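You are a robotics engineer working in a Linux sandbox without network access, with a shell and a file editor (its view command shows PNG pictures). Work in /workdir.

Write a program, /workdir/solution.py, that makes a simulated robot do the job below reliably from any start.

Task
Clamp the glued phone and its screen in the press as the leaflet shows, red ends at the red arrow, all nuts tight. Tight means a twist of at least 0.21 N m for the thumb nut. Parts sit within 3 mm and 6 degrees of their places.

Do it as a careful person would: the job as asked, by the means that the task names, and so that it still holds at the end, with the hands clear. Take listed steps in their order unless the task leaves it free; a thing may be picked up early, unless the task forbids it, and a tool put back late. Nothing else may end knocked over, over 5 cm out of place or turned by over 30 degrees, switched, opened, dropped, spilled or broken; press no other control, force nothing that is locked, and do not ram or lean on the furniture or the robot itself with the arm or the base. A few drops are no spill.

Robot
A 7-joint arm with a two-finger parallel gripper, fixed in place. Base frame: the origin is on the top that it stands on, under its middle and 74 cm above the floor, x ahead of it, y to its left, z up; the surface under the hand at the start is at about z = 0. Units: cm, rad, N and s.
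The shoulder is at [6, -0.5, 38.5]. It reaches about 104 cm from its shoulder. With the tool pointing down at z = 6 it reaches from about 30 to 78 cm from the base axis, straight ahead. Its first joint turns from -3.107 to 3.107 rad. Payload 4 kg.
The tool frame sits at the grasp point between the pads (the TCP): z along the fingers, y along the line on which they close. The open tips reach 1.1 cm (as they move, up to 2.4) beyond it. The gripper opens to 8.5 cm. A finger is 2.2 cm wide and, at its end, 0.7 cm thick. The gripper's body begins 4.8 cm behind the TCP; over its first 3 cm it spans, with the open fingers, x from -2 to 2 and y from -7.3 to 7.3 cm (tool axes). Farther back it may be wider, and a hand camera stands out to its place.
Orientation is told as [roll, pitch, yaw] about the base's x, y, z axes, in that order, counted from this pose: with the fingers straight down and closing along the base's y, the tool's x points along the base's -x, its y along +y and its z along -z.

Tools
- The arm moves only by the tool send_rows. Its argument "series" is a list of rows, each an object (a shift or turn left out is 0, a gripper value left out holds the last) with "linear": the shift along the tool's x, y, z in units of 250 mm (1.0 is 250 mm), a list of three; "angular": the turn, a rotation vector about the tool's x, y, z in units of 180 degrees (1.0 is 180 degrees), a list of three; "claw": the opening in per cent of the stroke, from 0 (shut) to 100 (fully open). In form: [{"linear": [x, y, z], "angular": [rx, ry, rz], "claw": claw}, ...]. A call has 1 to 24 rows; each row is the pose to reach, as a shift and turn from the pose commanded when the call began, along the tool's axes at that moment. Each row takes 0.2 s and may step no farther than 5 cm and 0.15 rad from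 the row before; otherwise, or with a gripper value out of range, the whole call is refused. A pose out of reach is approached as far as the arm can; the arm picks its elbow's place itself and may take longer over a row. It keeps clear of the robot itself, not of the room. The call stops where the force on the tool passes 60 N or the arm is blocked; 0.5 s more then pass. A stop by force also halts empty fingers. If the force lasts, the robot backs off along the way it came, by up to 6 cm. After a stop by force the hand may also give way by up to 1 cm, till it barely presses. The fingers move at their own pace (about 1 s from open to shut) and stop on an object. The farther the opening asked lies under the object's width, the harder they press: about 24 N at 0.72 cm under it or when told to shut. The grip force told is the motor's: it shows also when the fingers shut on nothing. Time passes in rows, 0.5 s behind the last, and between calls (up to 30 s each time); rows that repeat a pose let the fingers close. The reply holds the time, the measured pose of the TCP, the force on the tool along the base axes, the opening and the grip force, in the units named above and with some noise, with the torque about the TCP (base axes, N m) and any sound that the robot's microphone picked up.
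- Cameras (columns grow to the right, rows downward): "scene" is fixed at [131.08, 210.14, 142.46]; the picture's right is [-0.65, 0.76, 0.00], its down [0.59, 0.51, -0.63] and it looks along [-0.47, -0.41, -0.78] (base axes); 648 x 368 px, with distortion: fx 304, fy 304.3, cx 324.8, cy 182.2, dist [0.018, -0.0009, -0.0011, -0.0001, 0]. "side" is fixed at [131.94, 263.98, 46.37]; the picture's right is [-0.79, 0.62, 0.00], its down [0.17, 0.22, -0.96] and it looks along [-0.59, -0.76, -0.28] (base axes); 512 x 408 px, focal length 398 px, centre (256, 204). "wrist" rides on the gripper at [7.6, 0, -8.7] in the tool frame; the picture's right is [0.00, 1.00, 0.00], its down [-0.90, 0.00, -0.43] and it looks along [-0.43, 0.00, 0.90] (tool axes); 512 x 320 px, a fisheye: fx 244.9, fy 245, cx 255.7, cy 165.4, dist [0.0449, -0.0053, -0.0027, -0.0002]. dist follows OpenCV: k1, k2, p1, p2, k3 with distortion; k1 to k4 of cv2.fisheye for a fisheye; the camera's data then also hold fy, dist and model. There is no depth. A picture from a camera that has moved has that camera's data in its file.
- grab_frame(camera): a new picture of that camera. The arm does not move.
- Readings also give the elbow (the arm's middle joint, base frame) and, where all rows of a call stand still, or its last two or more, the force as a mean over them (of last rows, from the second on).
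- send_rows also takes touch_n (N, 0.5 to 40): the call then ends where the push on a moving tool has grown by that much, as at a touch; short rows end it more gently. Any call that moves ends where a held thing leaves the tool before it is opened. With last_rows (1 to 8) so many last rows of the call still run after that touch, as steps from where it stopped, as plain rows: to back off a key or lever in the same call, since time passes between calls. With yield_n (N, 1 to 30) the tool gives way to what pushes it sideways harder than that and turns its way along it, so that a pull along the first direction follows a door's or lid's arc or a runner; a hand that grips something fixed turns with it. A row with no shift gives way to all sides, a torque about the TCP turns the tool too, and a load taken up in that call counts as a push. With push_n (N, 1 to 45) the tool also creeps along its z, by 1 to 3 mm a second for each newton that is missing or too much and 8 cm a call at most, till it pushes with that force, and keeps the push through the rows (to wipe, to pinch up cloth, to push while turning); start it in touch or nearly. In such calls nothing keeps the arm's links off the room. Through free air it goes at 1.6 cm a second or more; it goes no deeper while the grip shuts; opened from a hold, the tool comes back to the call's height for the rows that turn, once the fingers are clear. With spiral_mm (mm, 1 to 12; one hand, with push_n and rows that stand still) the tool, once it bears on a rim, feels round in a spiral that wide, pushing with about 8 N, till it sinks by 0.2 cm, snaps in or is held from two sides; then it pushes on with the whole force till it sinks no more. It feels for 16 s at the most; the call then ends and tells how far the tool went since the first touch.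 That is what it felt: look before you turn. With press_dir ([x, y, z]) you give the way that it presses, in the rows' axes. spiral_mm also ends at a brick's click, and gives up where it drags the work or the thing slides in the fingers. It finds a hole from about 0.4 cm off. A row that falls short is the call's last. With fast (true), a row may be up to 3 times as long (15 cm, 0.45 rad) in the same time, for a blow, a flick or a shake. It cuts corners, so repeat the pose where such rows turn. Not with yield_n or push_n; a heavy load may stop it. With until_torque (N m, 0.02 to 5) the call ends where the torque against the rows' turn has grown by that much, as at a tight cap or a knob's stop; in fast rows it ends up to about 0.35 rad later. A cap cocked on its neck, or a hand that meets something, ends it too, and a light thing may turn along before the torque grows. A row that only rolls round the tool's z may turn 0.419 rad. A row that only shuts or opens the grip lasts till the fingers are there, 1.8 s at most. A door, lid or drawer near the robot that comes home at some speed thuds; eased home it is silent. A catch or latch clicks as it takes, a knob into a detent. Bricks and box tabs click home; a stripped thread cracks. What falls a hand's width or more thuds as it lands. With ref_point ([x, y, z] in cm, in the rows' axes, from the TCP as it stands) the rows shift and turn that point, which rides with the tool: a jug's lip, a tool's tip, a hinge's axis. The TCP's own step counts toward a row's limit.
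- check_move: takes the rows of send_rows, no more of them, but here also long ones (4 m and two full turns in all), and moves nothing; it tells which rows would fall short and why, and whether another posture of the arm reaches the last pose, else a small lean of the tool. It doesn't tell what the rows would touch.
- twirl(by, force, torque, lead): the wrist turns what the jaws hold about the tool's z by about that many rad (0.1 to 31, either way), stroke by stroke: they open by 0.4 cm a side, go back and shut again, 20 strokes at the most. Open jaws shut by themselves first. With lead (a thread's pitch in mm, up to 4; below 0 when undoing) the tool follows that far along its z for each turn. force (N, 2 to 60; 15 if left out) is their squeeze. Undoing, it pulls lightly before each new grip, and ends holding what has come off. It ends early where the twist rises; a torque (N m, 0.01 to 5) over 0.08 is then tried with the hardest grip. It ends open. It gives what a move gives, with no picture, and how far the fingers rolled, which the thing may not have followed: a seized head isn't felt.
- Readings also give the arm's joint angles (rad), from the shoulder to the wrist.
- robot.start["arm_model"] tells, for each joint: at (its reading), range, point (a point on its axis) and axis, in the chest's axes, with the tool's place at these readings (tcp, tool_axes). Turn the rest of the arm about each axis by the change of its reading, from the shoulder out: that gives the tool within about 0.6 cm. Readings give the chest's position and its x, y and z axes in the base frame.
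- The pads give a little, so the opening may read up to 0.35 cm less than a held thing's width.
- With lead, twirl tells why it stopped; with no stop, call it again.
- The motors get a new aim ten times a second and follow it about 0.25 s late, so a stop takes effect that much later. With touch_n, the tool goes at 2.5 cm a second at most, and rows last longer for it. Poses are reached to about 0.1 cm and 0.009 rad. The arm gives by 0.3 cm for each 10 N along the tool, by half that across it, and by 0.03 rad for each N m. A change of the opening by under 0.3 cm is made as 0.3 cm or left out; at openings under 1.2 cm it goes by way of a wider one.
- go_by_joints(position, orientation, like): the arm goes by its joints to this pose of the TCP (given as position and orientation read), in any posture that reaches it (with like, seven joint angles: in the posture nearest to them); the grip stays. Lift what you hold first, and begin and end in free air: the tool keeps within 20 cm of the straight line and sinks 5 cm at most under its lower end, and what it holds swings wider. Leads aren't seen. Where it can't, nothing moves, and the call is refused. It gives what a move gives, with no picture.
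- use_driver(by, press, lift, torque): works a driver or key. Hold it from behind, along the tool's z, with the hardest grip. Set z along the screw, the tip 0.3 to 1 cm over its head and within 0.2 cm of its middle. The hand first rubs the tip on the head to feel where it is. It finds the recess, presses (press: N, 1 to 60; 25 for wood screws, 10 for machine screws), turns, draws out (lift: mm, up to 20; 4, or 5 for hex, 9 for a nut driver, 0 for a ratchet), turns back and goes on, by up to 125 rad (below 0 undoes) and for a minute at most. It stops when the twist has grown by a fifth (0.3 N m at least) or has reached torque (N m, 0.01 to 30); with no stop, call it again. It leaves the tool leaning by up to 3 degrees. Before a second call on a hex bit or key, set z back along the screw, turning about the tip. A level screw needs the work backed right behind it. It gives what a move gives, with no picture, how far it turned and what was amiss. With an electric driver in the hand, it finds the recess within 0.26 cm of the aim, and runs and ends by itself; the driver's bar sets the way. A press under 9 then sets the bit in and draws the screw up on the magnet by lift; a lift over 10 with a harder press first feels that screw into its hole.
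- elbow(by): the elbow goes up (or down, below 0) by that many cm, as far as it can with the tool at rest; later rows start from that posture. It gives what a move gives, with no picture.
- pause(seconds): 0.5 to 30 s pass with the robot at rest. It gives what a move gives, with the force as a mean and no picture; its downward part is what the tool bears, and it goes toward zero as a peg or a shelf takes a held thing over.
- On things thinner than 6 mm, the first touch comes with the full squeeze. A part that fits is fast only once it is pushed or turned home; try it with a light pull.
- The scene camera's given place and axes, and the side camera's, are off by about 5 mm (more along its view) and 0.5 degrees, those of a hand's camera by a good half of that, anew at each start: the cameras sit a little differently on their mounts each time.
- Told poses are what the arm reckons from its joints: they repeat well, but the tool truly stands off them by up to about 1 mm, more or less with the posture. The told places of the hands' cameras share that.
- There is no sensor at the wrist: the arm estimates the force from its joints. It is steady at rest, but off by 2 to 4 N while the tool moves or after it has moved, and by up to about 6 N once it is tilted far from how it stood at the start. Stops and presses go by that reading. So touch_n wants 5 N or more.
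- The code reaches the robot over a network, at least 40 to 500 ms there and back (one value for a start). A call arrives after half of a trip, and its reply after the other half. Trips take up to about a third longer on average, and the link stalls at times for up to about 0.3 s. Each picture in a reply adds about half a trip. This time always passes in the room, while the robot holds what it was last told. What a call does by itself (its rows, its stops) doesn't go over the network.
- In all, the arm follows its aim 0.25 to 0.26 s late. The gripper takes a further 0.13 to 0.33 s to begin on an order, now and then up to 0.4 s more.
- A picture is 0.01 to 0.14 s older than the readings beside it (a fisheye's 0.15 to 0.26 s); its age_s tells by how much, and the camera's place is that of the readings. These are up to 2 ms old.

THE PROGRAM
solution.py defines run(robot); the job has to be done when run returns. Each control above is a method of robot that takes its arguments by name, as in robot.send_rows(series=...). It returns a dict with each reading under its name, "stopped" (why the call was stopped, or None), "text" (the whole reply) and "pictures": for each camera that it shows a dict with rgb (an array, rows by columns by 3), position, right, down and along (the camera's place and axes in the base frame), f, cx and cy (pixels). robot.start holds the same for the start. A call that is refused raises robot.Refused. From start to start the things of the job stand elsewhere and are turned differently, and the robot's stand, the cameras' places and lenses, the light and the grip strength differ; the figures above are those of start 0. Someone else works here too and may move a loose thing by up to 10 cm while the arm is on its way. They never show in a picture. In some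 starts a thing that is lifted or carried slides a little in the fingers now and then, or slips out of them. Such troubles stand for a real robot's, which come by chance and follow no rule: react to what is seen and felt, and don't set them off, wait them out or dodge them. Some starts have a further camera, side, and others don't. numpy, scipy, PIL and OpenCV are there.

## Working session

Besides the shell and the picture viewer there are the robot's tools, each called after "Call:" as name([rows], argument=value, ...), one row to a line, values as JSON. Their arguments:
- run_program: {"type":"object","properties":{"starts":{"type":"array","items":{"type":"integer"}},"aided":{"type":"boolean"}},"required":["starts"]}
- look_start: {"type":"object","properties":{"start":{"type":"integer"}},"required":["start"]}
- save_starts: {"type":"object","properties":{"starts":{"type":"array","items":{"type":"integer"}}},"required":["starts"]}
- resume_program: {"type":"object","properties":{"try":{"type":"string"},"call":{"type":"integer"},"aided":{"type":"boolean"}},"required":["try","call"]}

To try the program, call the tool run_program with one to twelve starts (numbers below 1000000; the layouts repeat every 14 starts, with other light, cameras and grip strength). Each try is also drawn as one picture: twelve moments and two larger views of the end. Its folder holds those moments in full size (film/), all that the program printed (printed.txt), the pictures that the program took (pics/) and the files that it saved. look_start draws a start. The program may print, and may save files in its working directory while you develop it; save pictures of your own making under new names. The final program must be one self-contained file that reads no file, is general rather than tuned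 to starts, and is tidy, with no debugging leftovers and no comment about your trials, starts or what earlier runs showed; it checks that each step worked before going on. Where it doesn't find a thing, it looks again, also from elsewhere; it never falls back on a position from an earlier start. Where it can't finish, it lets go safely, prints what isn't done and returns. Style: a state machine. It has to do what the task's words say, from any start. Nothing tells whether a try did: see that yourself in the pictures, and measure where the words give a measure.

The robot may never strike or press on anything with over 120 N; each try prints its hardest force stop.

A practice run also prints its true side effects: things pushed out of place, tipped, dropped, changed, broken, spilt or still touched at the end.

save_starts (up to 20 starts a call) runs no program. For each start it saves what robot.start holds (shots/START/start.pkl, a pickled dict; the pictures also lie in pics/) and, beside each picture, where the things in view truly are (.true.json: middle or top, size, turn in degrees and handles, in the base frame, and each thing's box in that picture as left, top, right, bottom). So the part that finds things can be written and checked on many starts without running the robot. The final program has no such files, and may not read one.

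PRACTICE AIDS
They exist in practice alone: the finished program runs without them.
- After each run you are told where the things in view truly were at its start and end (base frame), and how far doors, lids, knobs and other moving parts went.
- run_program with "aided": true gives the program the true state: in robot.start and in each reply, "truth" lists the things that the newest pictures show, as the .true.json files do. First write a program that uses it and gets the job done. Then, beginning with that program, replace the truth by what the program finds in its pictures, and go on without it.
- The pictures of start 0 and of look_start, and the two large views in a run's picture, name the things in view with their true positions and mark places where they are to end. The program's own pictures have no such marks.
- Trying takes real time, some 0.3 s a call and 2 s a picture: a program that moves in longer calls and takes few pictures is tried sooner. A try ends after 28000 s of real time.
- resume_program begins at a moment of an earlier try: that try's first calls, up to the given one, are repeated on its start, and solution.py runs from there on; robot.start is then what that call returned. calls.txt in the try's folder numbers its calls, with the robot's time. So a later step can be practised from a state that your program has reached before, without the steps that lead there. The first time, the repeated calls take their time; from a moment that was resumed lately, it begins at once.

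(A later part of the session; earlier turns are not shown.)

Call:
run_program(starts=[110,111,112,113,114,115,116,117,118,119,120,121])

```text
start 110: the program ran to its end; ended at 2751 s after 910 calls; force stops 0; side effects: none; picture: runs/031_start110/film.png
truly, at the start (base frame, cm): press base middle [48.8, -10.6, 4.1], turned -45.0 degrees; silicone pad middle [42.8, 20.1, 0.5], turned 118.0 degrees; glued phone middle [35.1, 10.7, 1.6], turned 139.0 degrees; new screen middle [20.2, 19.8, 1.3], turned 135.0 degrees; silicone pad middle [22.3, -16.9, 0.5], turned -42.0 degrees; clear press plate middle [82.7, -27.5, 1.9], turned 122.0 degrees; stop peg middle [62.0, -6.3, 1.9], turned 71.0 degrees; stop peg middle [40.1, -17.2, 1.9], turned -53.0 degrees; stop peg middle [55.0, -43.9, 1.9], turned 82.0 degrees; spring bush middle [73.4, -43.5, 0.7], turned 136.0 degrees; spring bush middle [61.0, -57.2, 0.7], turned -33.0 degrees; spring bush middle [59.5, -46.8, 0.7], turned -106.0 degrees; thumb nut middle [51.4, 11.4, 0.8], turned -157.0 degrees; thumb nut middle [52.3, 2.3, 0.8], turned 154.0 degrees; thumb nut middle [56.6, 7.6, 0.8], turned 171.0 degrees; thumb nut middle [73.6, -8.8, 0.8], turned 69.0 degrees
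truly, at the end (base frame, cm): press base middle [48.8, -10.6, 4.1], turned -45.0 degrees; silicone pad middle [48.8, -10.5, 1.9], turned -45.0 degrees; new screen middle [48.8, -10.7, 3.2], turned -45.0 degrees; silicone pad middle [48.9, -10.6, 3.9], turned -45.0 degrees; clear press plate middle [48.9, -10.6, 6.3], turned -45.0 degrees; stop peg middle [43.8, -5.7, 2.3], turned 10.0 degrees; stop peg middle [53.7, -15.6, 2.3], turned -112.0 degrees; stop peg middle [43.3, -10.5, 2.3], turned 16.0 degrees; stop peg middle [48.6, -5.1, 2.3], turned -121.0 degrees; stop peg middle [49.0, -16.1, 2.3], turned -172.0 degrees; stop peg middle [54.2, -10.8, 2.3], turned -8.0 degrees; spring bush middle [45.6, -1.1, 6.1], turned -84.0 degrees; thumb nut middle [39.2, -7.4, 7.5], turned 58.0 degrees; thumb nut middle [58.3, -13.8, 7.5], turned -6.0 degrees; thumb nut middle [45.6, -1.1, 7.5], turned -48.0 degrees; thumb nut middle [51.9, -20.2, 7.5], turned -130.0 degrees
Done: the press is assembled and all four nuts are tight.

start 111: the program ran to its end; ended at 2412 s after 850 calls; force stops 0; side effects: none; picture: runs/031_start111/film.png
truly, at the start (base frame, cm): press base middle [56.7, -27.2, 4.1], turned 53.0 degrees; silicone pad middle [20.4, -19.1, 1.7], turned -98.0 degrees; glued phone middle [35.4, -29.0, 1.6], turned 78.0 degrees; new screen middle [17.1, -29.9, 1.3], turned 5.0 degrees; silicone pad middle [32.5, -10.5, 0.8], turned 141.0 degrees; clear press plate middle [97.9, -3.0, 1.9], turned -46.0 degrees; stop peg middle [77.1, -10.9, 1.9], turned 100.0 degrees; stop peg middle [56.5, -9.8, 1.9], turned -170.0 degrees; stop peg middle [58.0, -5.4, 1.9], turned 164.0 degrees; stop peg middle [72.5, 3.2, 1.9], turned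 12.0 degrees; stop peg middle [82.4, -12.6, 1.9], turned -7.0 degrees; stop peg middle [95.4, -28.5, 1.9], turned 126.0 degrees; spring bush middle [69.7, -10.9, 0.7], turned -163.0 degrees; spring bush middle [70.9, -30.0, 0.7], turned -156.0 degrees; thumb nut middle [54.7, 1.2, 0.8], turned 14.0 degrees; thumb nut middle [63.4, -5.0, 0.8], turned 124.0 degrees
truly, at the end (base frame, cm): press base middle [56.7, -27.2, 4.1], turned 53.0 degrees; silicone pad middle [56.7, -27.1, 3.9], turned 53.0 degrees; glued phone middle [56.6, -27.3, 2.8], turned 53.0 degrees; new screen middle [56.7, -27.1, 3.2], turned 53.0 degrees; silicone pad middle [56.7, -27.2, 1.9], turned 53.0 degrees; clear press plate middle [56.7, -27.1, 6.3], turned -127.0 degrees; stop peg middle [56.1, -21.8, 2.3], turned 64.0 degrees; stop peg middle [52.5, -32.8, 2.3], turned 80.0 degrees; stop peg middle [60.9, -21.6, 2.3], turned 158.0 degrees; stop peg middle [57.3, -32.7, 2.3], turned -25.0 degrees; stop peg middle [51.3, -28.2, 2.3], turned -44.0 degrees; stop peg middle [62.1, -26.2, 2.3], turned 164.0 degrees; spring bush middle [54.9, -37.0, 6.0], turned 92.0 degrees; spring bush middle [65.7, -22.7, 6.0], turned -139.0 degrees; spring bush middle [47.7, -31.6, 6.1], turned 106.0 degrees; thumb nut middle [54.9, -37.1, 7.5], turned -147.0 degrees
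Done: the press is assembled and all four nuts are tight.

start 112: the program ran to its end; ended at 2651 s after 925 calls; force stops 0; side effects: none; picture: runs/031_start112/film.png
truly, at the start (base frame, cm): press base middle [42.2, 27.0, 4.1], turned 155.0 degrees; silicone pad middle [77.2, 18.4, 0.5], turned -71.0 degrees; glued phone middle [63.9, 40.1, 1.6], turned -144.0 degrees; new screen middle [76.4, 49.1, 1.3], turned -144.0 degrees; silicone pad middle [59.8, 8.4, 0.5], turned -173.0 degrees; clear press plate middle [44.6, -15.0, 1.9], turned -143.0 degrees; stop peg middle [27.4, -3.6, 1.9], turned -179.0 degrees; stop peg middle [58.7, -7.5, 1.9], turned -164.0 degrees; stop peg middle [32.8, 19.2, 1.9], turned -171.0 degrees; stop peg middle [61.5, 21.9, 1.9], turned -136.0 degrees; stop peg middle [73.2, 8.9, 1.9], turned -46.0 degrees; stop peg middle [32.6, -7.8, 1.9], turned 136.0 degrees; spring bush middle [31.5, -24.8, 0.7], turned 8.0 degrees; spring bush middle [28.7, 10.7, 0.7], turned -165.0 degrees; spring bush middle [21.4, -2.2, 0.7], turned 137.0 degrees; spring bush middle [28.8, -15.8, 0.7], turned -162.0 degrees
truly, at the end (base frame, cm): press base middle [42.2, 27.0, 4.1], turned 155.0 degrees; silicone pad middle [42.2, 27.0, 3.9], turned 156.0 degrees; glued phone middle [42.3, 27.0, 2.8], turned 156.0 degrees; new screen middle [42.2, 27.0, 3.2], turned 155.0 degrees; silicone pad middle [42.2, 27.0, 1.9], turned 156.0 degrees; clear press plate middle [42.2, 27.0, 6.3], turned -25.0 degrees; stop peg middle [40.1, 32.0, 2.3], turned 171.0 degrees; stop peg middle [48.6, 24.1, 2.3], turned 142.0 degrees; stop peg middle [47.3, 28.8, 2.3], turned -61.0 degrees; stop peg middle [35.8, 29.9, 2.3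], turned -101.0 degrees; stop peg middle [36.9, 25.3, 2.3], turned -176.0 degrees; stop peg middle [44.2, 22.0, 2.3], turned 52.0 degrees; spring bush middle [32.1, 26.7, 6.1], turned -95.0 degrees; thumb nut middle [35.8, 34.8, 7.5], turned 121.0 degrees; thumb nut middle [32.1, 26.7, 7.5], turned 99.0 degrees; thumb nut middle [52.2, 27.4, 7.5], turned -29.0 degrees
Setback: the base is not to be seen.
Done: the press is assembled and all four nuts are tight.

start 113: the program ran to its end; ended at 2580 s after 925 calls; force stops 0; side effects: none; picture: runs/031_start113/film.png
truly, at the start (base frame, cm): press base middle [47.6, 22.7, 4.1], turned -135.0 degrees; silicone pad middle [77.2, 49.1, 1.4], turned -36.0 degrees; glued phone middle [54.4, 51.7, 1.6], turned -149.0 degrees; new screen middle [67.7, 59.5, 1.3], turned -149.0 degrees; silicone pad middle [64.0, 37.3, 1.1], turned -100.0 degrees; clear press plate middle [35.2, -11.5, 1.9], turned -39.0 degrees; stop peg middle [37.2, 42.0, 1.9], turned 144.0 degrees; stop peg middle [36.0, 28.2, 1.9], turned -3.0 degrees; stop peg middle [58.1, 11.5, 1.9], turned 56.0 degrees; stop peg middle [40.4, 31.3, 1.9], turned 126.0 degrees; stop peg middle [35.9, 2.9, 1.9], turned 49.0 degrees; stop peg middle [15.2, 8.2, 1.9], turned -96.0 degrees; spring bush middle [32.3, 34.5, 0.7], turned -113.0 degrees; spring bush middle [26.4, 19.6, 0.7], turned -129.0 degrees; spring bush middle [56.4, 5.4, 0.7], turned 132.0 degrees; spring bush middle [23.9, 1.3, 0.7], turned 22.0 degrees
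truly, at the end (base frame, cm): press base middle [47.6, 22.7, 4.1], turned -136.0 degrees; silicone pad middle [47.6, 22.8, 3.9], turned -135.0 degrees; glued phone middle [47.7, 22.8, 2.8], turned -136.0 degrees; new screen middle [47.6, 22.7, 3.2], turned -135.0 degrees; silicone pad middle [47.6, 22.7, 1.9], turned -136.0 degrees; clear press plate middle [47.6, 22.8, 6.3], turned 44.0 degrees; stop peg middle [42.6, 17.9, 2.3], turned 52.0 degrees; stop peg middle [47.4, 17.3, 2.3], turned -49.0 degrees; stop peg middle [47.8, 28.2, 2.3], turned -79.0 degrees; stop peg middle [52.6, 27.6, 2.3], turned -130.0 degrees; stop peg middle [53.1, 22.9, 2.3], turned -102.0 degrees; stop peg middle [42.1, 22.6, 2.3], turned 159.0 degrees; spring bush middle [44.2, 13.3, 6.1], turned -113.0 degrees; spring bush middle [38.0, 19.7, 6.1], turned 96.0 degrees; thumb nut middle [38.0, 19.6, 7.5], turned -119.0 degrees; thumb nut middle [44.3, 13.2, 7.5], turned -86.0 degrees
Done: the press is assembled and all four nuts are tight.

start 114: the program ran to its end; ended at 2766 s after 968 calls; force stops 0; side effects: none; picture: runs/031_start114/film.png
truly, at the start (base frame, cm): press base middle [53.4, 17.1, 4.1], turned -133.0 degrees; silicone pad middle [81.6, 19.8, 0.5], turned 63.0 degrees; glued phone middle [64.7, 38.3, 1.6], turned -148.0 degrees; new screen middle [91.0, 42.0, 0.9], turned 53.0 degrees; silicone pad middle [69.4, 30.7, 1.7], turned -148.0 degrees; clear press plate middle [28.3, -19.1, 1.9], turned -130.0 degrees; stop peg middle [48.6, 26.5, 1.9], turned -142.0 degrees; stop peg middle [25.8, -1.4, 1.9], turned -145.0 degrees; stop peg middle [64.7, -0.6, 1.9], turned 50.0 degrees; stop peg middle [55.6, 4.7, 1.9], turned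 124.0 degrees; stop peg middle [44.0, -12.0, 1.9], turned 77.0 degrees; stop peg middle [45.6, 0.5, 1.9], turned 163.0 degrees; spring bush middle [67.9, 1.2, 0.7], turned -127.0 degrees; spring bush middle [39.0, 16.7, 0.7], turned 30.0 degrees; spring bush middle [53.1, -9.9, 0.7], turned -106.0 degrees; thumb nut middle [71.9, 14.8, 0.8], turned 114.0 degrees
truly, at the end (base frame, cm): press base middle [53.4, 17.1, 4.1], turned -134.0 degrees; silicone pad middle [53.4, 17.1, 3.9], turned -134.0 degrees; glued phone middle [53.5, 17.1, 2.8], turned -134.0 degrees; new screen middle [53.4, 17.2, 3.2], turned -134.0 degrees; silicone pad middle [53.4, 17.2, 1.9], turned -134.0 degrees; clear press plate middle [53.4, 17.2, 6.3], turned -134.0 degrees; stop peg middle [47.9, 16.9, 2.3], turned -82.0 degrees; stop peg middle [58.9, 17.5, 2.3], turned -99.0 degrees; stop peg middle [58.2, 22.2, 2.3], turned -40.0 degrees; stop peg middle [53.5, 22.6, 2.3], turned -177.0 degrees; stop peg middle [53.4, 11.6, 2.3], turned 153.0 degrees; spring bush middle [43.9, 13.8, 6.1], turned -35.0 degrees; spring bush middle [50.4, 7.5, 6.1], turned -62.0 degrees; thumb nut middle [43.9, 13.7, 7.5], turned -177.0 degrees; thumb nut middle [50.5, 7.5, 7.5], turned 35.0 degrees; thumb nut middle [62.9, 20.6, 7.5], turned -137.0 degrees
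Setback: the part has left the fingers.
Setback: the part has left the fingers.
Setback: the part has left the fingers.
Done: the press is assembled and all four nuts are tight.

start 115: the program ran to its end; ended at 2618 s after 919 calls; force stops 0; side effects: none; picture: runs/031_start115/film.png
truly, at the start (base frame, cm): press base middle [37.0, 27.0, 4.1], turned 0.0 degrees; silicone pad middle [-0.2, 43.4, 1.5], turned -128.0 degrees; glued phone middle [20.8, 9.3, 0.4], turned 4.0 degrees; new screen middle [-0.2, 30.6, 1.3], turned 2.0 degrees; silicone pad middle [16.9, 42.1, 1.7], turned -168.0 degrees; clear press plate middle [69.8, 43.2, 1.9], turned 83.0 degrees; stop peg middle [75.6, 14.3, 1.9], turned 89.0 degrees; stop peg middle [35.2, 15.3, 1.9], turned 84.0 degrees; stop peg middle [60.1, 38.7, 1.9], turned -124.0 degrees; stop peg middle [71.5, 22.1, 1.9], turned -144.0 degrees; stop peg middle [76.7, 18.1, 1.9], turned -102.0 degrees; stop peg middle [50.2, 16.3, 1.9], turned 117.0 degrees; spring bush middle [54.4, 6.9, 0.7], turned -15.0 degrees; spring bush middle [69.5, 27.4, 0.7], turned 14.0 degrees; spring bush middle [49.5, 36.4, 0.7], turned 107.0 degrees; spring bush middle [41.2, 13.7, 0.7], turned 14.0 degrees
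truly, at the end (base frame, cm): press base middle [37.0, 27.0, 4.1], turned 0.0 degrees; silicone pad middle [37.0, 27.0, 1.9], turned -180.0 degrees; glued phone middle [36.9, 26.9, 2.8], turned 0.0 degrees; new screen middle [37.1, 26.9, 3.2], turned 0.0 degrees; silicone pad middle [37.0, 27.0, 3.9], turned -180.0 degrees; clear press plate middle [37.1, 27.0, 6.3], turned -180.0 degrees; stop peg middle [33.0, 30.7, 2.3], turned 0.0 degrees; stop peg middle [33.0, 23.2, 2.3], turned 145.0 degrees; stop peg middle [41.0, 30.7, 2.3], turned 171.0 degrees; stop peg middle [41.0, 23.2, 2.3], turned 169.0 degrees; stop peg middle [30.0, 27.0, 2.3], turned 122.0 degrees; spring bush middle [46.0, 31.5, 6.1], turned 50.0 degrees; thumb nut middle [46.0, 31.5, 7.5], turned -174.0 degrees; thumb nut middle [28.0, 31.5, 7.5], turned 95.0 degrees; thumb nut middle [28.0, 22.5, 7.5], turned 22.0 degrees; thumb nut middle [46.0, 22.5, 7.5], turned 93.0 degrees
Setback: the bush is not where it was.
Done: the press is assembled and all four nuts are tight.

start 116: the program ran to its end; ended at 3149 s after 1181 calls; force stops 0; side effects: none; picture: runs/031_start116/film.png
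truly, at the start (base frame, cm): press base middle [31.2, 18.4, 4.1], turned -127.0 degrees; silicone pad middle [-3.9, 47.0, 0.5], turned 62.0 degrees; glued phone middle [10.7, 23.5, 1.6], turned 0.0 degrees; new screen middle [-4.7, 23.6, 1.3], turned 0.0 degrees; silicone pad middle [10.8, 39.7, 1.2], turned -54.0 degrees; clear press plate middle [69.6, 43.3, 1.9], turned -28.0 degrees; stop peg middle [77.3, 24.3, 1.9], turned -154.0 degrees; stop peg middle [43.1, 41.3, 1.9], turned -154.0 degrees; stop peg middle [36.1, 46.4, 1.9], turned 106.0 degrees; stop peg middle [63.8, 15.1, 1.9], turned 36.0 degrees; stop peg middle [49.7, 16.3, 1.9], turned 23.0 degrees; spring bush middle [54.1, 0.8, 0.7], turned -39.0 degrees; spring bush middle [51.4, 32.0, 0.7], turned 133.0 degrees; spring bush middle [67.5, 24.6, 0.7], turned 36.0 degrees; spring bush middle [62.7, 26.6, 0.7], turned -37.0 degrees; thumb nut middle [17.4, 46.2, 0.8], turned -46.0 degrees
truly, at the end (base frame, cm): press base middle [32.7, 21.1, 4.1], turned -127.0 degrees; silicone pad middle [32.7, 21.1, 1.9], turned -128.0 degrees; glued phone middle [32.7, 21.1, 2.8], turned -127.0 degrees; new screen middle [32.7, 21.1, 3.2], turned -127.0 degrees; silicone pad middle [32.7, 21.1, 3.9], turned -128.0 degrees; clear press plate middle [32.7, 21.2, 6.3], turned -127.0 degrees; stop peg middle [27.4, 20.1, 2.3], turned 65.0 degrees; stop peg middle [32.2, 26.5, 2.3], turned 155.0 degrees; stop peg middle [38.1, 22.0, 2.3], turned 49.0 degrees; stop peg middle [28.5, 15.5, 2.3], turned -138.0 degrees; stop peg middle [33.3, 15.6, 2.3], turned 25.0 degrees; stop peg middle [37.0, 26.6, 2.3], turned -60.0 degrees; spring bush middle [30.8, 11.2, 6.0], turned 81.0 degrees; spring bush middle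 [23.7, 16.7, 6.1], turned 12.0 degrees; spring bush middle [41.8, 25.6, 6.0], turned 15.0 degrees; thumb nut middle [34.6, 31.0, 7.5], turned 168.0 degrees
Setback: the part has left the fingers.
Setback: the pad is not where it was.
Setback: the part has left the fingers.
Done: the press is assembled and all four nuts are tight.

start 117: the program ran to its end; ended at 3028 s after 1051 calls; force stops 0; side effects: none; picture: runs/031_start117/film.png
truly, at the start (base frame, cm): press base middle [38.2, 5.4, 4.1], turned -32.0 degrees; silicone pad middle [58.9, 22.8, 1.7], turned 42.0 degrees; glued phone middle [41.1, 29.0, 1.0], turned -28.0 degrees; new screen middle [58.8, 36.3, 1.3], turned -130.0 degrees; silicone pad middle [70.6, 11.6, 0.5], turned 163.0 degrees; clear press plate middle [25.8, -31.9, 1.9], turned -143.0 degrees; stop peg middle [33.7, -13.8, 1.9], turned 69.0 degrees; stop peg middle [13.9, -6.8, 1.9], turned 38.0 degrees; stop peg middle [16.0, -26.9, 1.9], turned -174.0 degrees; stop peg middle [20.3, 8.0, 1.9], turned 67.0 degrees; stop peg middle [12.2, -32.1, 1.9], turned -46.0 degrees; stop peg middle [49.5, -16.7, 1.9], turned -15.0 degrees; spring bush middle [38.3, -11.3, 0.7], turned -110.0 degrees; spring bush middle [39.2, -25.0, 0.7], turned -38.0 degrees; spring bush middle [7.9, -14.4, 0.7], turned 30.0 degrees; thumb nut middle [52.7, -3.6, 0.8], turned 115.0 degrees
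truly, at the end (base frame, cm): press base middle [41.0, 7.2, 4.1], turned -28.0 degrees; silicone pad middle [41.0, 7.1, 1.9], turned -28.0 degrees; glued phone middle [40.9, 7.1, 2.8], turned -28.0 degrees; new screen middle [41.0, 7.0, 3.2], turned -28.0 degrees; silicone pad middle [41.0, 7.1, 3.9], turned -28.0 degrees; clear press plate middle [41.1, 7.2, 6.3], turned -28.0 degrees; stop peg middle [35.7, 5.7, 2.3], turned 3.0 degrees; stop peg middle [42.7, 2.0, 2.3], turned 71.0 degrees; stop peg middle [46.3, 8.6, 2.3], turned 115.0 degrees; stop peg middle [39.2, 12.4, 2.3], turned 42.0 degrees; stop peg middle [47.2, 3.9, 2.3], turned -25.0 degrees; stop peg middle [34.8, 10.5, 2.3], turned 5.0 degrees; thumb nut middle [30.9, 7.4, 7.5], turned -8.0 degrees; thumb nut middle [35.1, 15.4, 7.5], turned -16.0 degrees; thumb nut middle [46.8, -1.0, 7.5], turned 34.0 degrees; thumb nut middle [51.1, 6.9, 7.5], turned 144.0 degrees
Setback: the part has left the fingers.
Setback: the bush is not where it was.
Done: the press is assembled and all four nuts are tight.

start 118: the program ran to its end; ended at 2860 s after 988 calls; force stops 0; side effects: none; picture: runs/031_start118/film.png
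truly, at the start (base frame, cm): press base middle [37.5, -2.0, 4.1], turned -148.0 degrees; silicone pad middle [22.9, 32.1, 1.4], turned 8.0 degrees; glued phone middle [22.4, 11.3, 1.6], turned -51.0 degrees; new screen middle [12.7, 23.2, 1.3], turned -51.0 degrees; silicone pad middle [36.7, 23.7, 0.8], turned -164.0 degrees; clear press plate middle [70.7, -12.5, 1.9], turned -50.0 degrees; stop peg middle [51.5, -7.4, 1.9], turned 123.0 degrees; stop peg middle [29.3, -20.9, 1.9], turned -1.0 degrees; stop peg middle [43.5, -15.7, 1.9], turned -10.0 degrees; stop peg middle [45.0, -32.3, 1.9], turned -9.0 degrees; stop peg middle [42.6, -22.7, 1.9], turned 56.0 degrees; stop peg middle [34.3, -19.6, 1.9], turned -5.0 degrees; spring bush middle [63.3, -27.3, 0.7], turned -73.0 degrees; spring bush middle [67.9, -36.6, 0.7], turned 65.0 degrees; spring bush middle [59.8, -15.5, 0.7], turned 42.0 degrees; spring bush middle [66.4, -31.9, 0.7], turned -170.0 degrees
truly, at the end (base frame, cm): press base middle [39.6, -4.5, 4.1], turned -156.0 degrees; silicone pad middle [39.7, -4.4, 3.9], turned 25.0 degrees; glued phone middle [39.7, -4.5, 2.8], turned -156.0 degrees; new screen middle [39.7, -4.4, 3.2], turned -155.0 degrees; silicone pad middle [39.6, -4.4, 1.9], turned -156.0 degrees; clear press plate middle [39.7, -4.5, 6.3], turned -156.0 degrees; stop peg middle [46.1, -1.6, 2.3], turned 13.0 degrees; stop peg middle [34.5, -2.7, 2.3], turned -81.0 degrees; stop peg middle [37.5, -9.5, 2.3], turned 72.0 degrees; stop peg middle [33.3, -7.3, 2.3], turned 83.0 degrees; stop peg middle [41.8, 0.6, 2.3], turned 148.0 degrees; stop peg middle [44.8, -6.3, 2.3], turned 34.0 degrees; spring bush middle [33.2, -12.2, 6.1], turned 124.0 degrees; spring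 bush middle [46.0, 3.3, 6.0], turned 35.0 degrees; thumb nut middle [33.3, -12.3, 7.5], turned 166.0 degrees; thumb nut middle [49.7, -4.9, 7.5], turned -151.0 degrees
Done: the press is assembled and all four nuts are tight.

start 119: the program ran to its end; ended at 3332 s after 1074 calls; force stops 0; side effects: none; picture: runs/031_start119/film.png
truly, at the start (base frame, cm): press base middle [35.9, 13.8, 4.1], turned -100.0 degrees; silicone pad middle [-1.2, 40.9, 1.3], turned 99.0 degrees; glued phone middle [13.7, 32.0, 1.6], turned -79.0 degrees; new screen middle [-11.7, 35.8, 1.0], turned -21.0 degrees; silicone pad middle [45.7, 45.8, 0.5], turned -162.0 degrees; clear press plate middle [68.2, 35.4, 1.9], turned -2.0 degrees; stop peg middle [28.6, 32.2, 1.9], turned 153.0 degrees; stop peg middle [37.4, 31.4, 1.9], turned -73.0 degrees; stop peg middle [62.9, 55.1, 1.9], turned 154.0 degrees; stop peg middle [41.8, 38.3, 1.9], turned 174.0 degrees; stop peg middle [24.4, 35.2, 1.9], turned -40.0 degrees; stop peg middle [47.1, 15.7, 1.9], turned -122.0 degrees; spring bush middle [71.6, 22.5, 0.7], turned 63.0 degrees; spring bush middle [54.7, 13.5, 0.7], turned -7.0 degrees; spring bush middle [77.8, 2.9, 0.7], turned -170.0 degrees; spring bush middle [47.2, 26.4, 0.7], turned 113.0 degrees
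truly, at the end (base frame, cm): press base middle [36.3, 13.7, 4.1], turned -99.0 degrees; silicone pad middle [36.4, 13.7, 1.9], turned -100.0 degrees; glued phone middle [36.3, 13.8, 2.8], turned -100.0 degrees; new screen middle [36.3, 13.7, 3.2], turned -99.0 degrees; silicone pad middle [36.3, 13.7, 3.9], turned -99.0 degrees; clear press plate middle [36.4, 13.7, 6.3], turned 80.0 degrees; stop peg middle [40.6, 17.0, 2.3], turned 99.0 degrees; stop peg middle [37.4, 20.6, 2.3], turned -156.0 degrees; stop peg middle [32.0, 10.4, 2.3], turned -21.0 degrees; stop peg middle [33.3, 18.2, 2.3], turned -136.0 degrees; stop peg middle [39.3, 9.1, 2.3], turned -93.0 degrees; stop peg middle [35.2, 6.8, 2.3], turned 108.0 degrees; spring bush middle [42.2, 21.8, 6.1], turned 161.0 degrees; thumb nut middle [39.3, 4.1, 7.5], turned 83.0 degrees; thumb nut middle [33.4, 23.3, 7.5], turned -158.0 degrees; thumb nut middle [42.3, 21.8, 7.5], turned 170.0 degrees
Done: the press is assembled and all four nuts are tight.

start 120: the program ran to its end; ended at 2746 s after 1037 calls; force stops 0; side effects: none; picture: runs/031_start120/film.png
truly, at the start (base frame, cm): press base middle [30.7, 28.5, 4.1], turned 2.0 degrees; silicone pad middle [23.6, 1.5, 0.5], turned 113.0 degrees; glued phone middle [6.1, 25.0, 1.6], turned -7.0 degrees; new screen middle [-12.1, 33.2, 1.3], turned -6.0 degrees; silicone pad middle [-0.8, 42.6, 1.1], turned 83.0 degrees; clear press plate middle [71.8, 45.8, 1.9], turned -165.0 degrees; stop peg middle [74.1, 18.6, 1.9], turned 146.0 degrees; stop peg middle [51.2, 41.6, 1.9], turned 67.0 degrees; stop peg middle [21.5, 13.5, 1.9], turned -73.0 degrees; stop peg middle [73.9, 32.4, 1.9], turned 107.0 degrees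; stop peg middle [35.2, 17.4, 1.9], turned 166.0 degrees; spring bush middle [54.4, 0.4, 0.7], turned -51.0 degrees; spring bush middle [55.1, 43.7, 0.7], turned -58.0 degrees; spring bush middle [68.8, 17.2, 0.7], turned -147.0 degrees; thumb nut middle [19.7, 42.5, 0.8], turned 86.0 degrees; thumb nut middle [27.8, 40.7, 0.8], turned -179.0 degrees
truly, at the end (base frame, cm): press base middle [30.7, 28.4, 4.1], turned 2.0 degrees; silicone pad middle [30.8, 28.5, 3.9], turned -178.0 degrees; glued phone middle [30.8, 28.4, 2.8], turned 2.0 degrees; new screen middle [30.8, 28.5, 3.2], turned 2.0 degrees; silicone pad middle [30.7, 28.4, 1.9], turned 2.0 degrees; clear press plate middle [30.8, 28.5, 6.3], turned 2.0 degrees; stop peg middle [34.6, 32.3, 2.3], turned 70.0 degrees; stop peg middle [26.8, 24.6, 2.3], turned -62.0 degrees; stop peg middle [23.8, 28.3, 2.3], turned 145.0 degrees; stop peg middle [34.9, 24.8, 2.3], turned -160.0 degrees; stop peg middle [26.6, 32.1, 2.3], turned 18.0 degrees; stop peg middle [37.7, 28.7, 2.3], turned -163.0 degrees; thumb nut middle [39.6, 33.2, 7.5], turned -115.0 degrees; thumb nut middle [21.9, 23.7, 7.5], turned 42.0 degrees; thumb nut middle [39.9, 24.2, 7.5], turned 177.0 degrees; thumb nut middle [21.6, 32.7, 7.5], turned -78.0 degrees
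Setback: the plate is not where it was.
Setback: the base is not where it was.
Done: the press is assembled and all four nuts are tight.

start 121: the program ran to its end; ended at 2731 s after 957 calls; force stops 0; side effects: none; picture: runs/031_start121/film.png
truly, at the start (base frame, cm): press base middle [41.7, 29.1, 4.1], turned -17.0 degrees; silicone pad middle [81.9, 40.0, 1.4], turned 104.0 degrees; glued phone middle [60.5, 34.1, 1.2], turned -60.0 degrees; new screen middle [76.1, 52.4, 1.3], turned -151.0 degrees; silicone pad middle [63.0, -2.9, 0.5], turned -127.0 degrees; clear press plate middle [42.0, -12.6, 1.9], turned -135.0 degrees; stop peg middle [34.4, 14.2, 1.9], turned 49.0 degrees; stop peg middle [51.3, 13.0, 1.9], turned 115.0 degrees; stop peg middle [56.5, -12.5, 1.9], turned 84.0 degrees; stop peg middle [51.8, -15.4, 1.9], turned 1.0 degrees; stop peg middle [19.6, 12.5, 1.9], turned 67.0 degrees; stop peg middle [24.0, 10.9, 1.9], turned -51.0 degrees; spring bush middle [27.5, -22.2, 0.7], turned 120.0 degrees; spring bush middle [29.4, -6.5, 0.7], turned -172.0 degrees; spring bush middle [54.5, 10.5, 0.7], turned 3.0 degrees; spring bush middle [17.4, -0.5, 0.7], turned 150.0 degrees
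truly, at the end (base frame, cm): press base middle [41.7, 29.1, 4.1], turned -17.0 degrees; silicone pad middle [41.7, 29.1, 3.9], turned -17.0 degrees; glued phone middle [41.6, 29.1, 2.8], turned -17.0 degrees; new screen middle [41.6, 29.1, 3.2], turned -17.0 degrees; silicone pad middle [41.7, 29.1, 1.9], turned 163.0 degrees; clear press plate middle [41.7, 29.1, 6.3], turned -18.0 degrees; stop peg middle [46.6, 31.5, 2.3], turned -13.0 degrees; stop peg middle [48.3, 27.0, 2.3], turned -67.0 degrees; stop peg middle [36.8, 26.8, 2.3], turned 22.0 degrees; stop peg middle [35.0, 31.2, 2.3], turned 163.0 degrees; stop peg middle [44.4, 24.4, 2.3], turned 4.0 degrees; stop peg middle [39.0, 33.9, 2.3], turned 97.0 degrees; thumb nut middle [34.4, 36.1, 7.5], turned 146.0 degrees; thumb nut middle [48.9, 22.1, 7.5], turned -152.0 degrees; thumb nut middle [51.6, 30.7, 7.5], turned -134.0 degrees; stop stand middle [36.1, 2.1, 0.8], turned -135.0 degrees
Done: the press is assembled and all four nuts are tight.
```

```bash
cd /workdir && md5sum solution.py dev/final_v1.py && ls runs/031_start112 runs/031_start112/film && for s in 110 111 112 113 114 115 116 117 118 119 120 121; do echo "$s: $(tr '\n' '|' < runs/031_start$s/printed.txt | cut -c1-220)"; done; head -5 runs/031_start112/calls.txt | cut -c1-250; grep twirl runs/031_start112/calls.txt | tail -3 | cut -c1-300; ls runs/031_start112/pics | wc -l
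```

```text
5c04e2b3041396112b9e31bdc6537cbd  solution.py
5c04e2b3041396112b9e31bdc6537cbd  dev/final_v1.py
runs/031_start112:
calls.txt
film
film.png
pics
printed.txt
solution.py

runs/031_start112/film:
00_0s.png
01_49s.png
02_114s.png
03_226s.png
04_357s.png
05_552s.png
06_852s.png
07_1051s.png
08_1340s.png
09_1685s.png
10_2186s.png
11_2651s.png
110: Done: the press is assembled and all four nuts are tight.|
111: Done: the press is assembled and all four nuts are tight.|
112: Setback: the base is not to be seen.|Done: the press is assembled and all four nuts are tight.|
113: Done: the press is assembled and all four nuts are tight.|
114: Setback: the part has left the fingers.|Setback: the part has left the fingers.|Setback: the part has left the fingers.|Done: the press is assembled and all four nuts are tight.|
115: Setback: the bush is not where it was.|Done: the press is assembled and all four nuts are tight.|
116: Setback: the part has left the fingers.|Setback: the pad is not where it was.|Setback: the part has left the fingers.|Done: the press is assembled and all four nuts are tight.|
117: Setback: the part has left the fingers.|Setback: the bush is not where it was.|Done: the press is assembled and all four nuts are tight.|
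118: Done: the press is assembled and all four nuts are tight.|
119: Done: the press is assembled and all four nuts are tight.|
120: Setback: the plate is not where it was.|Setback: the base is not where it was.|Done: the press is assembled and all four nuts are tight.|
121: Done: the press is assembled and all four nuts are tight.|
1 2.2 s send_rows
2 4.3 s go_by_joints
3 6.3 s go_by_joints
4 7.5 s pause
5 7.7 s grab_frame
893 2552.1 s twirl
903 2600.1 s twirl
913 2631.3 s twirl
424
```

View /workdir/runs/031_start114/film.png

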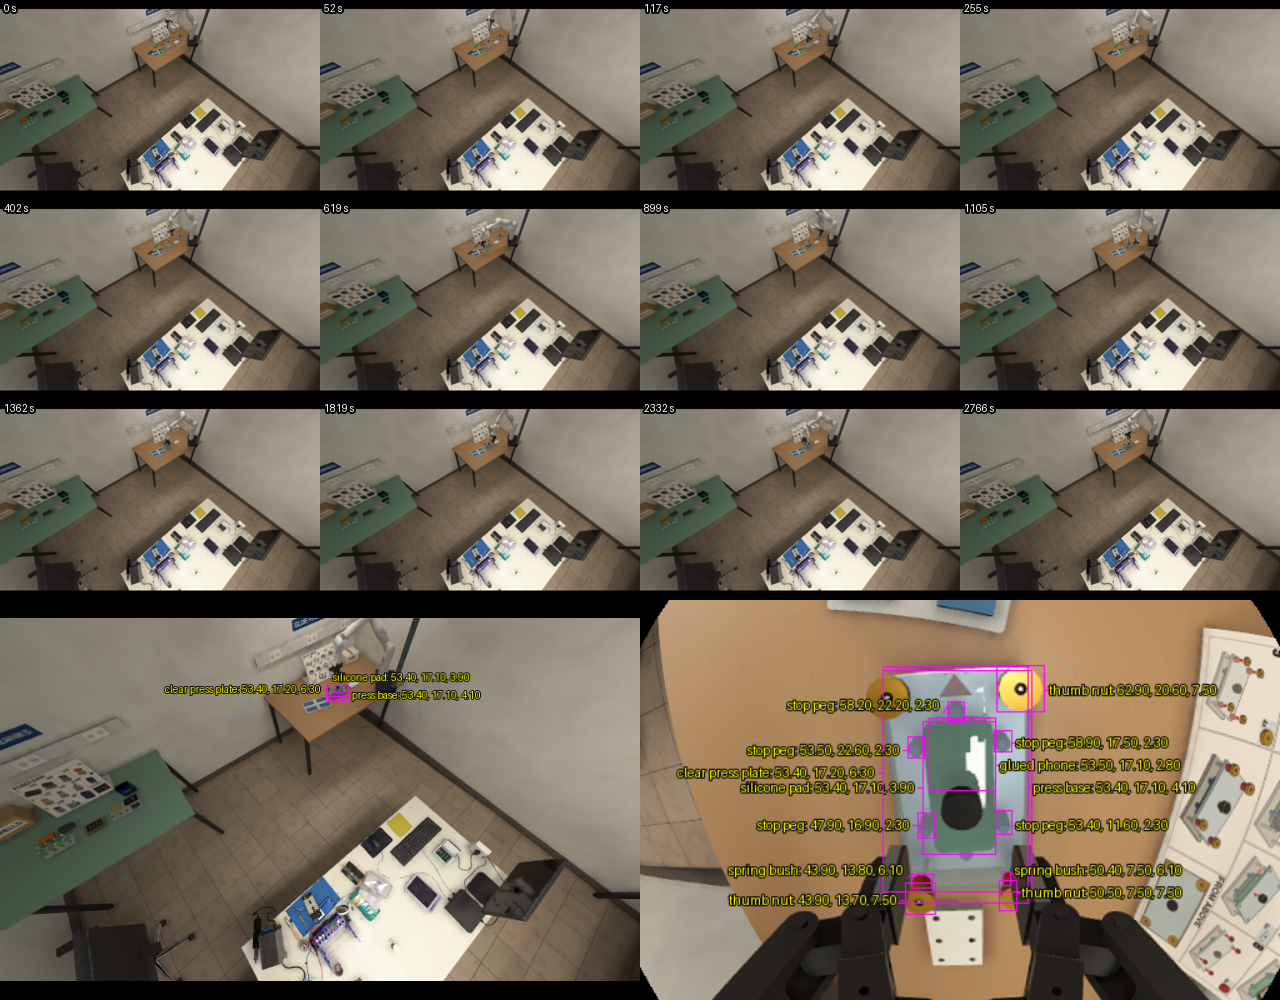

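```bash
cd /workdir && md5sum solution.py dev/final_v1.py && wc -l solution.py && python3 -m py_compile solution.py && echo compiled && grep -nE "open\(|pickle|truth|imwrite|\.save\(|np\.load" solution.py; ls runs | tail -14; for s in 110 111 112 113 114 115 116 117 118 119 120 121; do echo "== $s"; cat runs/031_start$s/printed.txt | cut -c1-200 | tail -14; done
```

```text
5c04e2b3041396112b9e31bdc6537cbd  solution.py
5c04e2b3041396112b9e31bdc6537cbd  dev/final_v1.py
2293 solution.py
compiled
1932:    def reopen(self):
030_start98
030_start99
031_start110
031_start111
031_start112
031_start113
031_start114
031_start115
031_start116
031_start117
031_start118
031_start119
031_start120
031_start121
== 110
Done: the press is assembled and all four nuts are tight.
== 111
Done: the press is assembled and all four nuts are tight.
== 112
Setback: the base is not to be seen.
Done: the press is assembled and all four nuts are tight.
== 113
Done: the press is assembled and all four nuts are tight.
== 114
Setback: the part has left the fingers.
Setback: the part has left the fingers.
Setback: the part has left the fingers.
Done: the press is assembled and all four nuts are tight.
== 115
Setback: the bush is not where it was.
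Done: the press is assembled and all four nuts are tight.
== 116
Setback: the part has left the fingers.
Setback: the pad is not where it was.
Setback: the part has left the fingers.
Done: the press is assembled and all four nuts are tight.
== 117
Setback: the part has left the fingers.
Setback: the bush is not where it was.
Done: the press is assembled and all four nuts are tight.
== 118
Done: the press is assembled and all four nuts are tight.
== 119
Done: the press is assembled and all four nuts are tight.
== 120
Setback: the plate is not where it was.
Setback: the base is not where it was.
Done: the press is assembled and all four nuts are tight.
== 121
Done: the press is assembled and all four nuts are tight.
```

View /workdir/runs/031_start116/film.png

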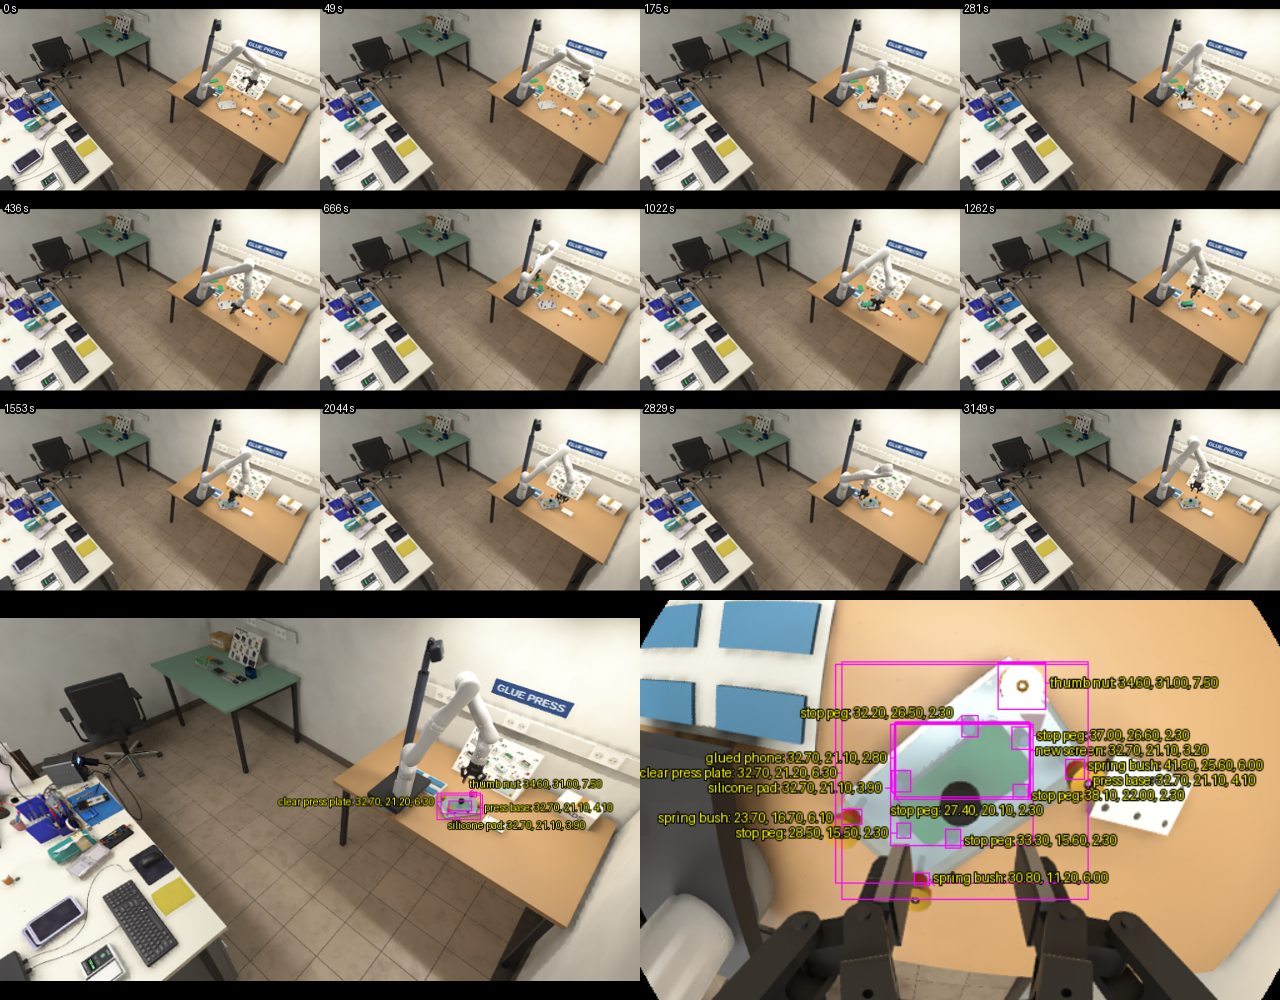

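View /workdir/runs/031_start120/film.png

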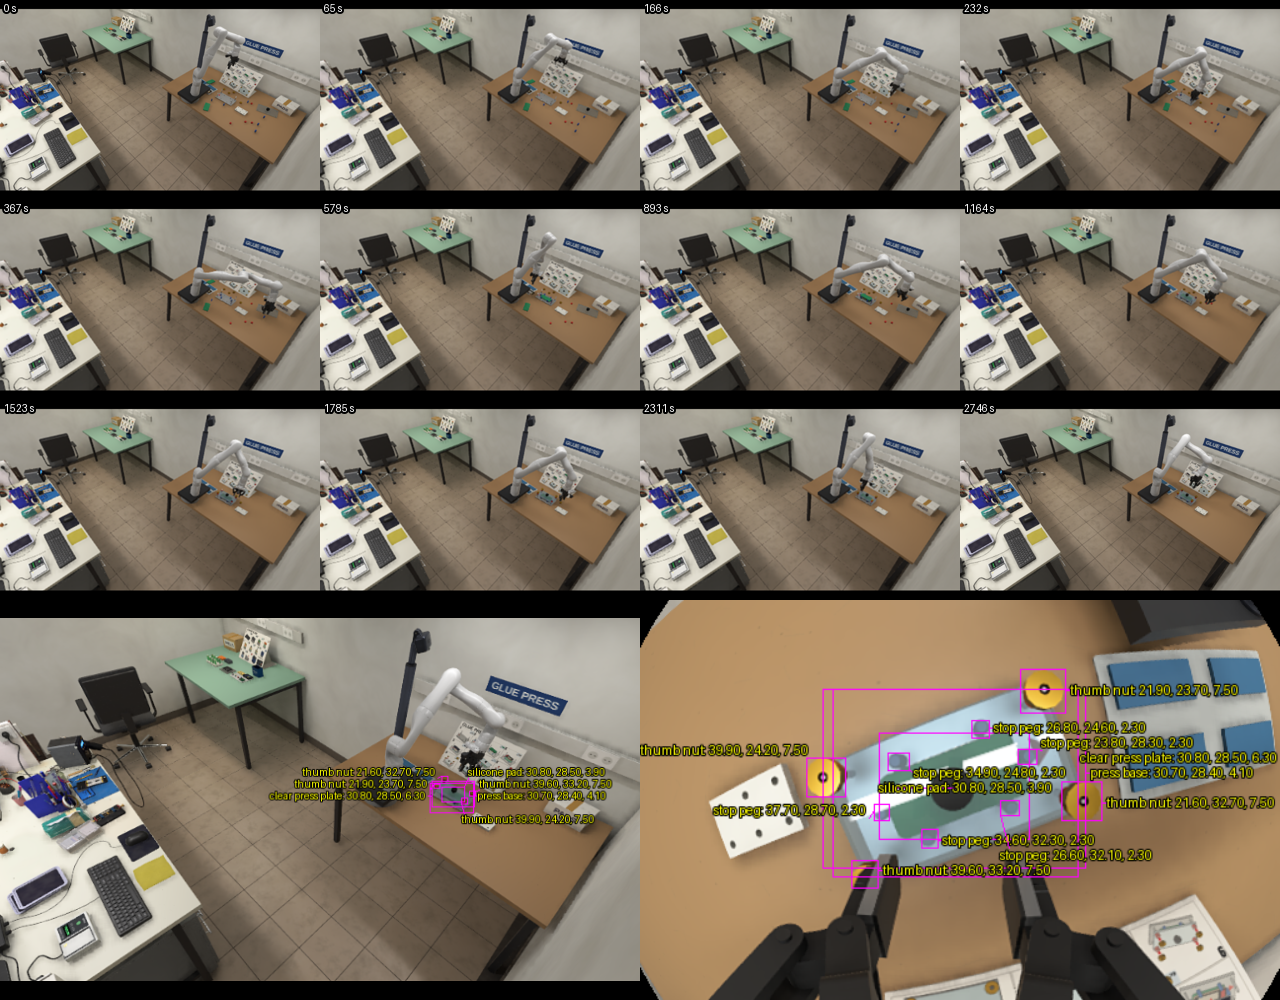

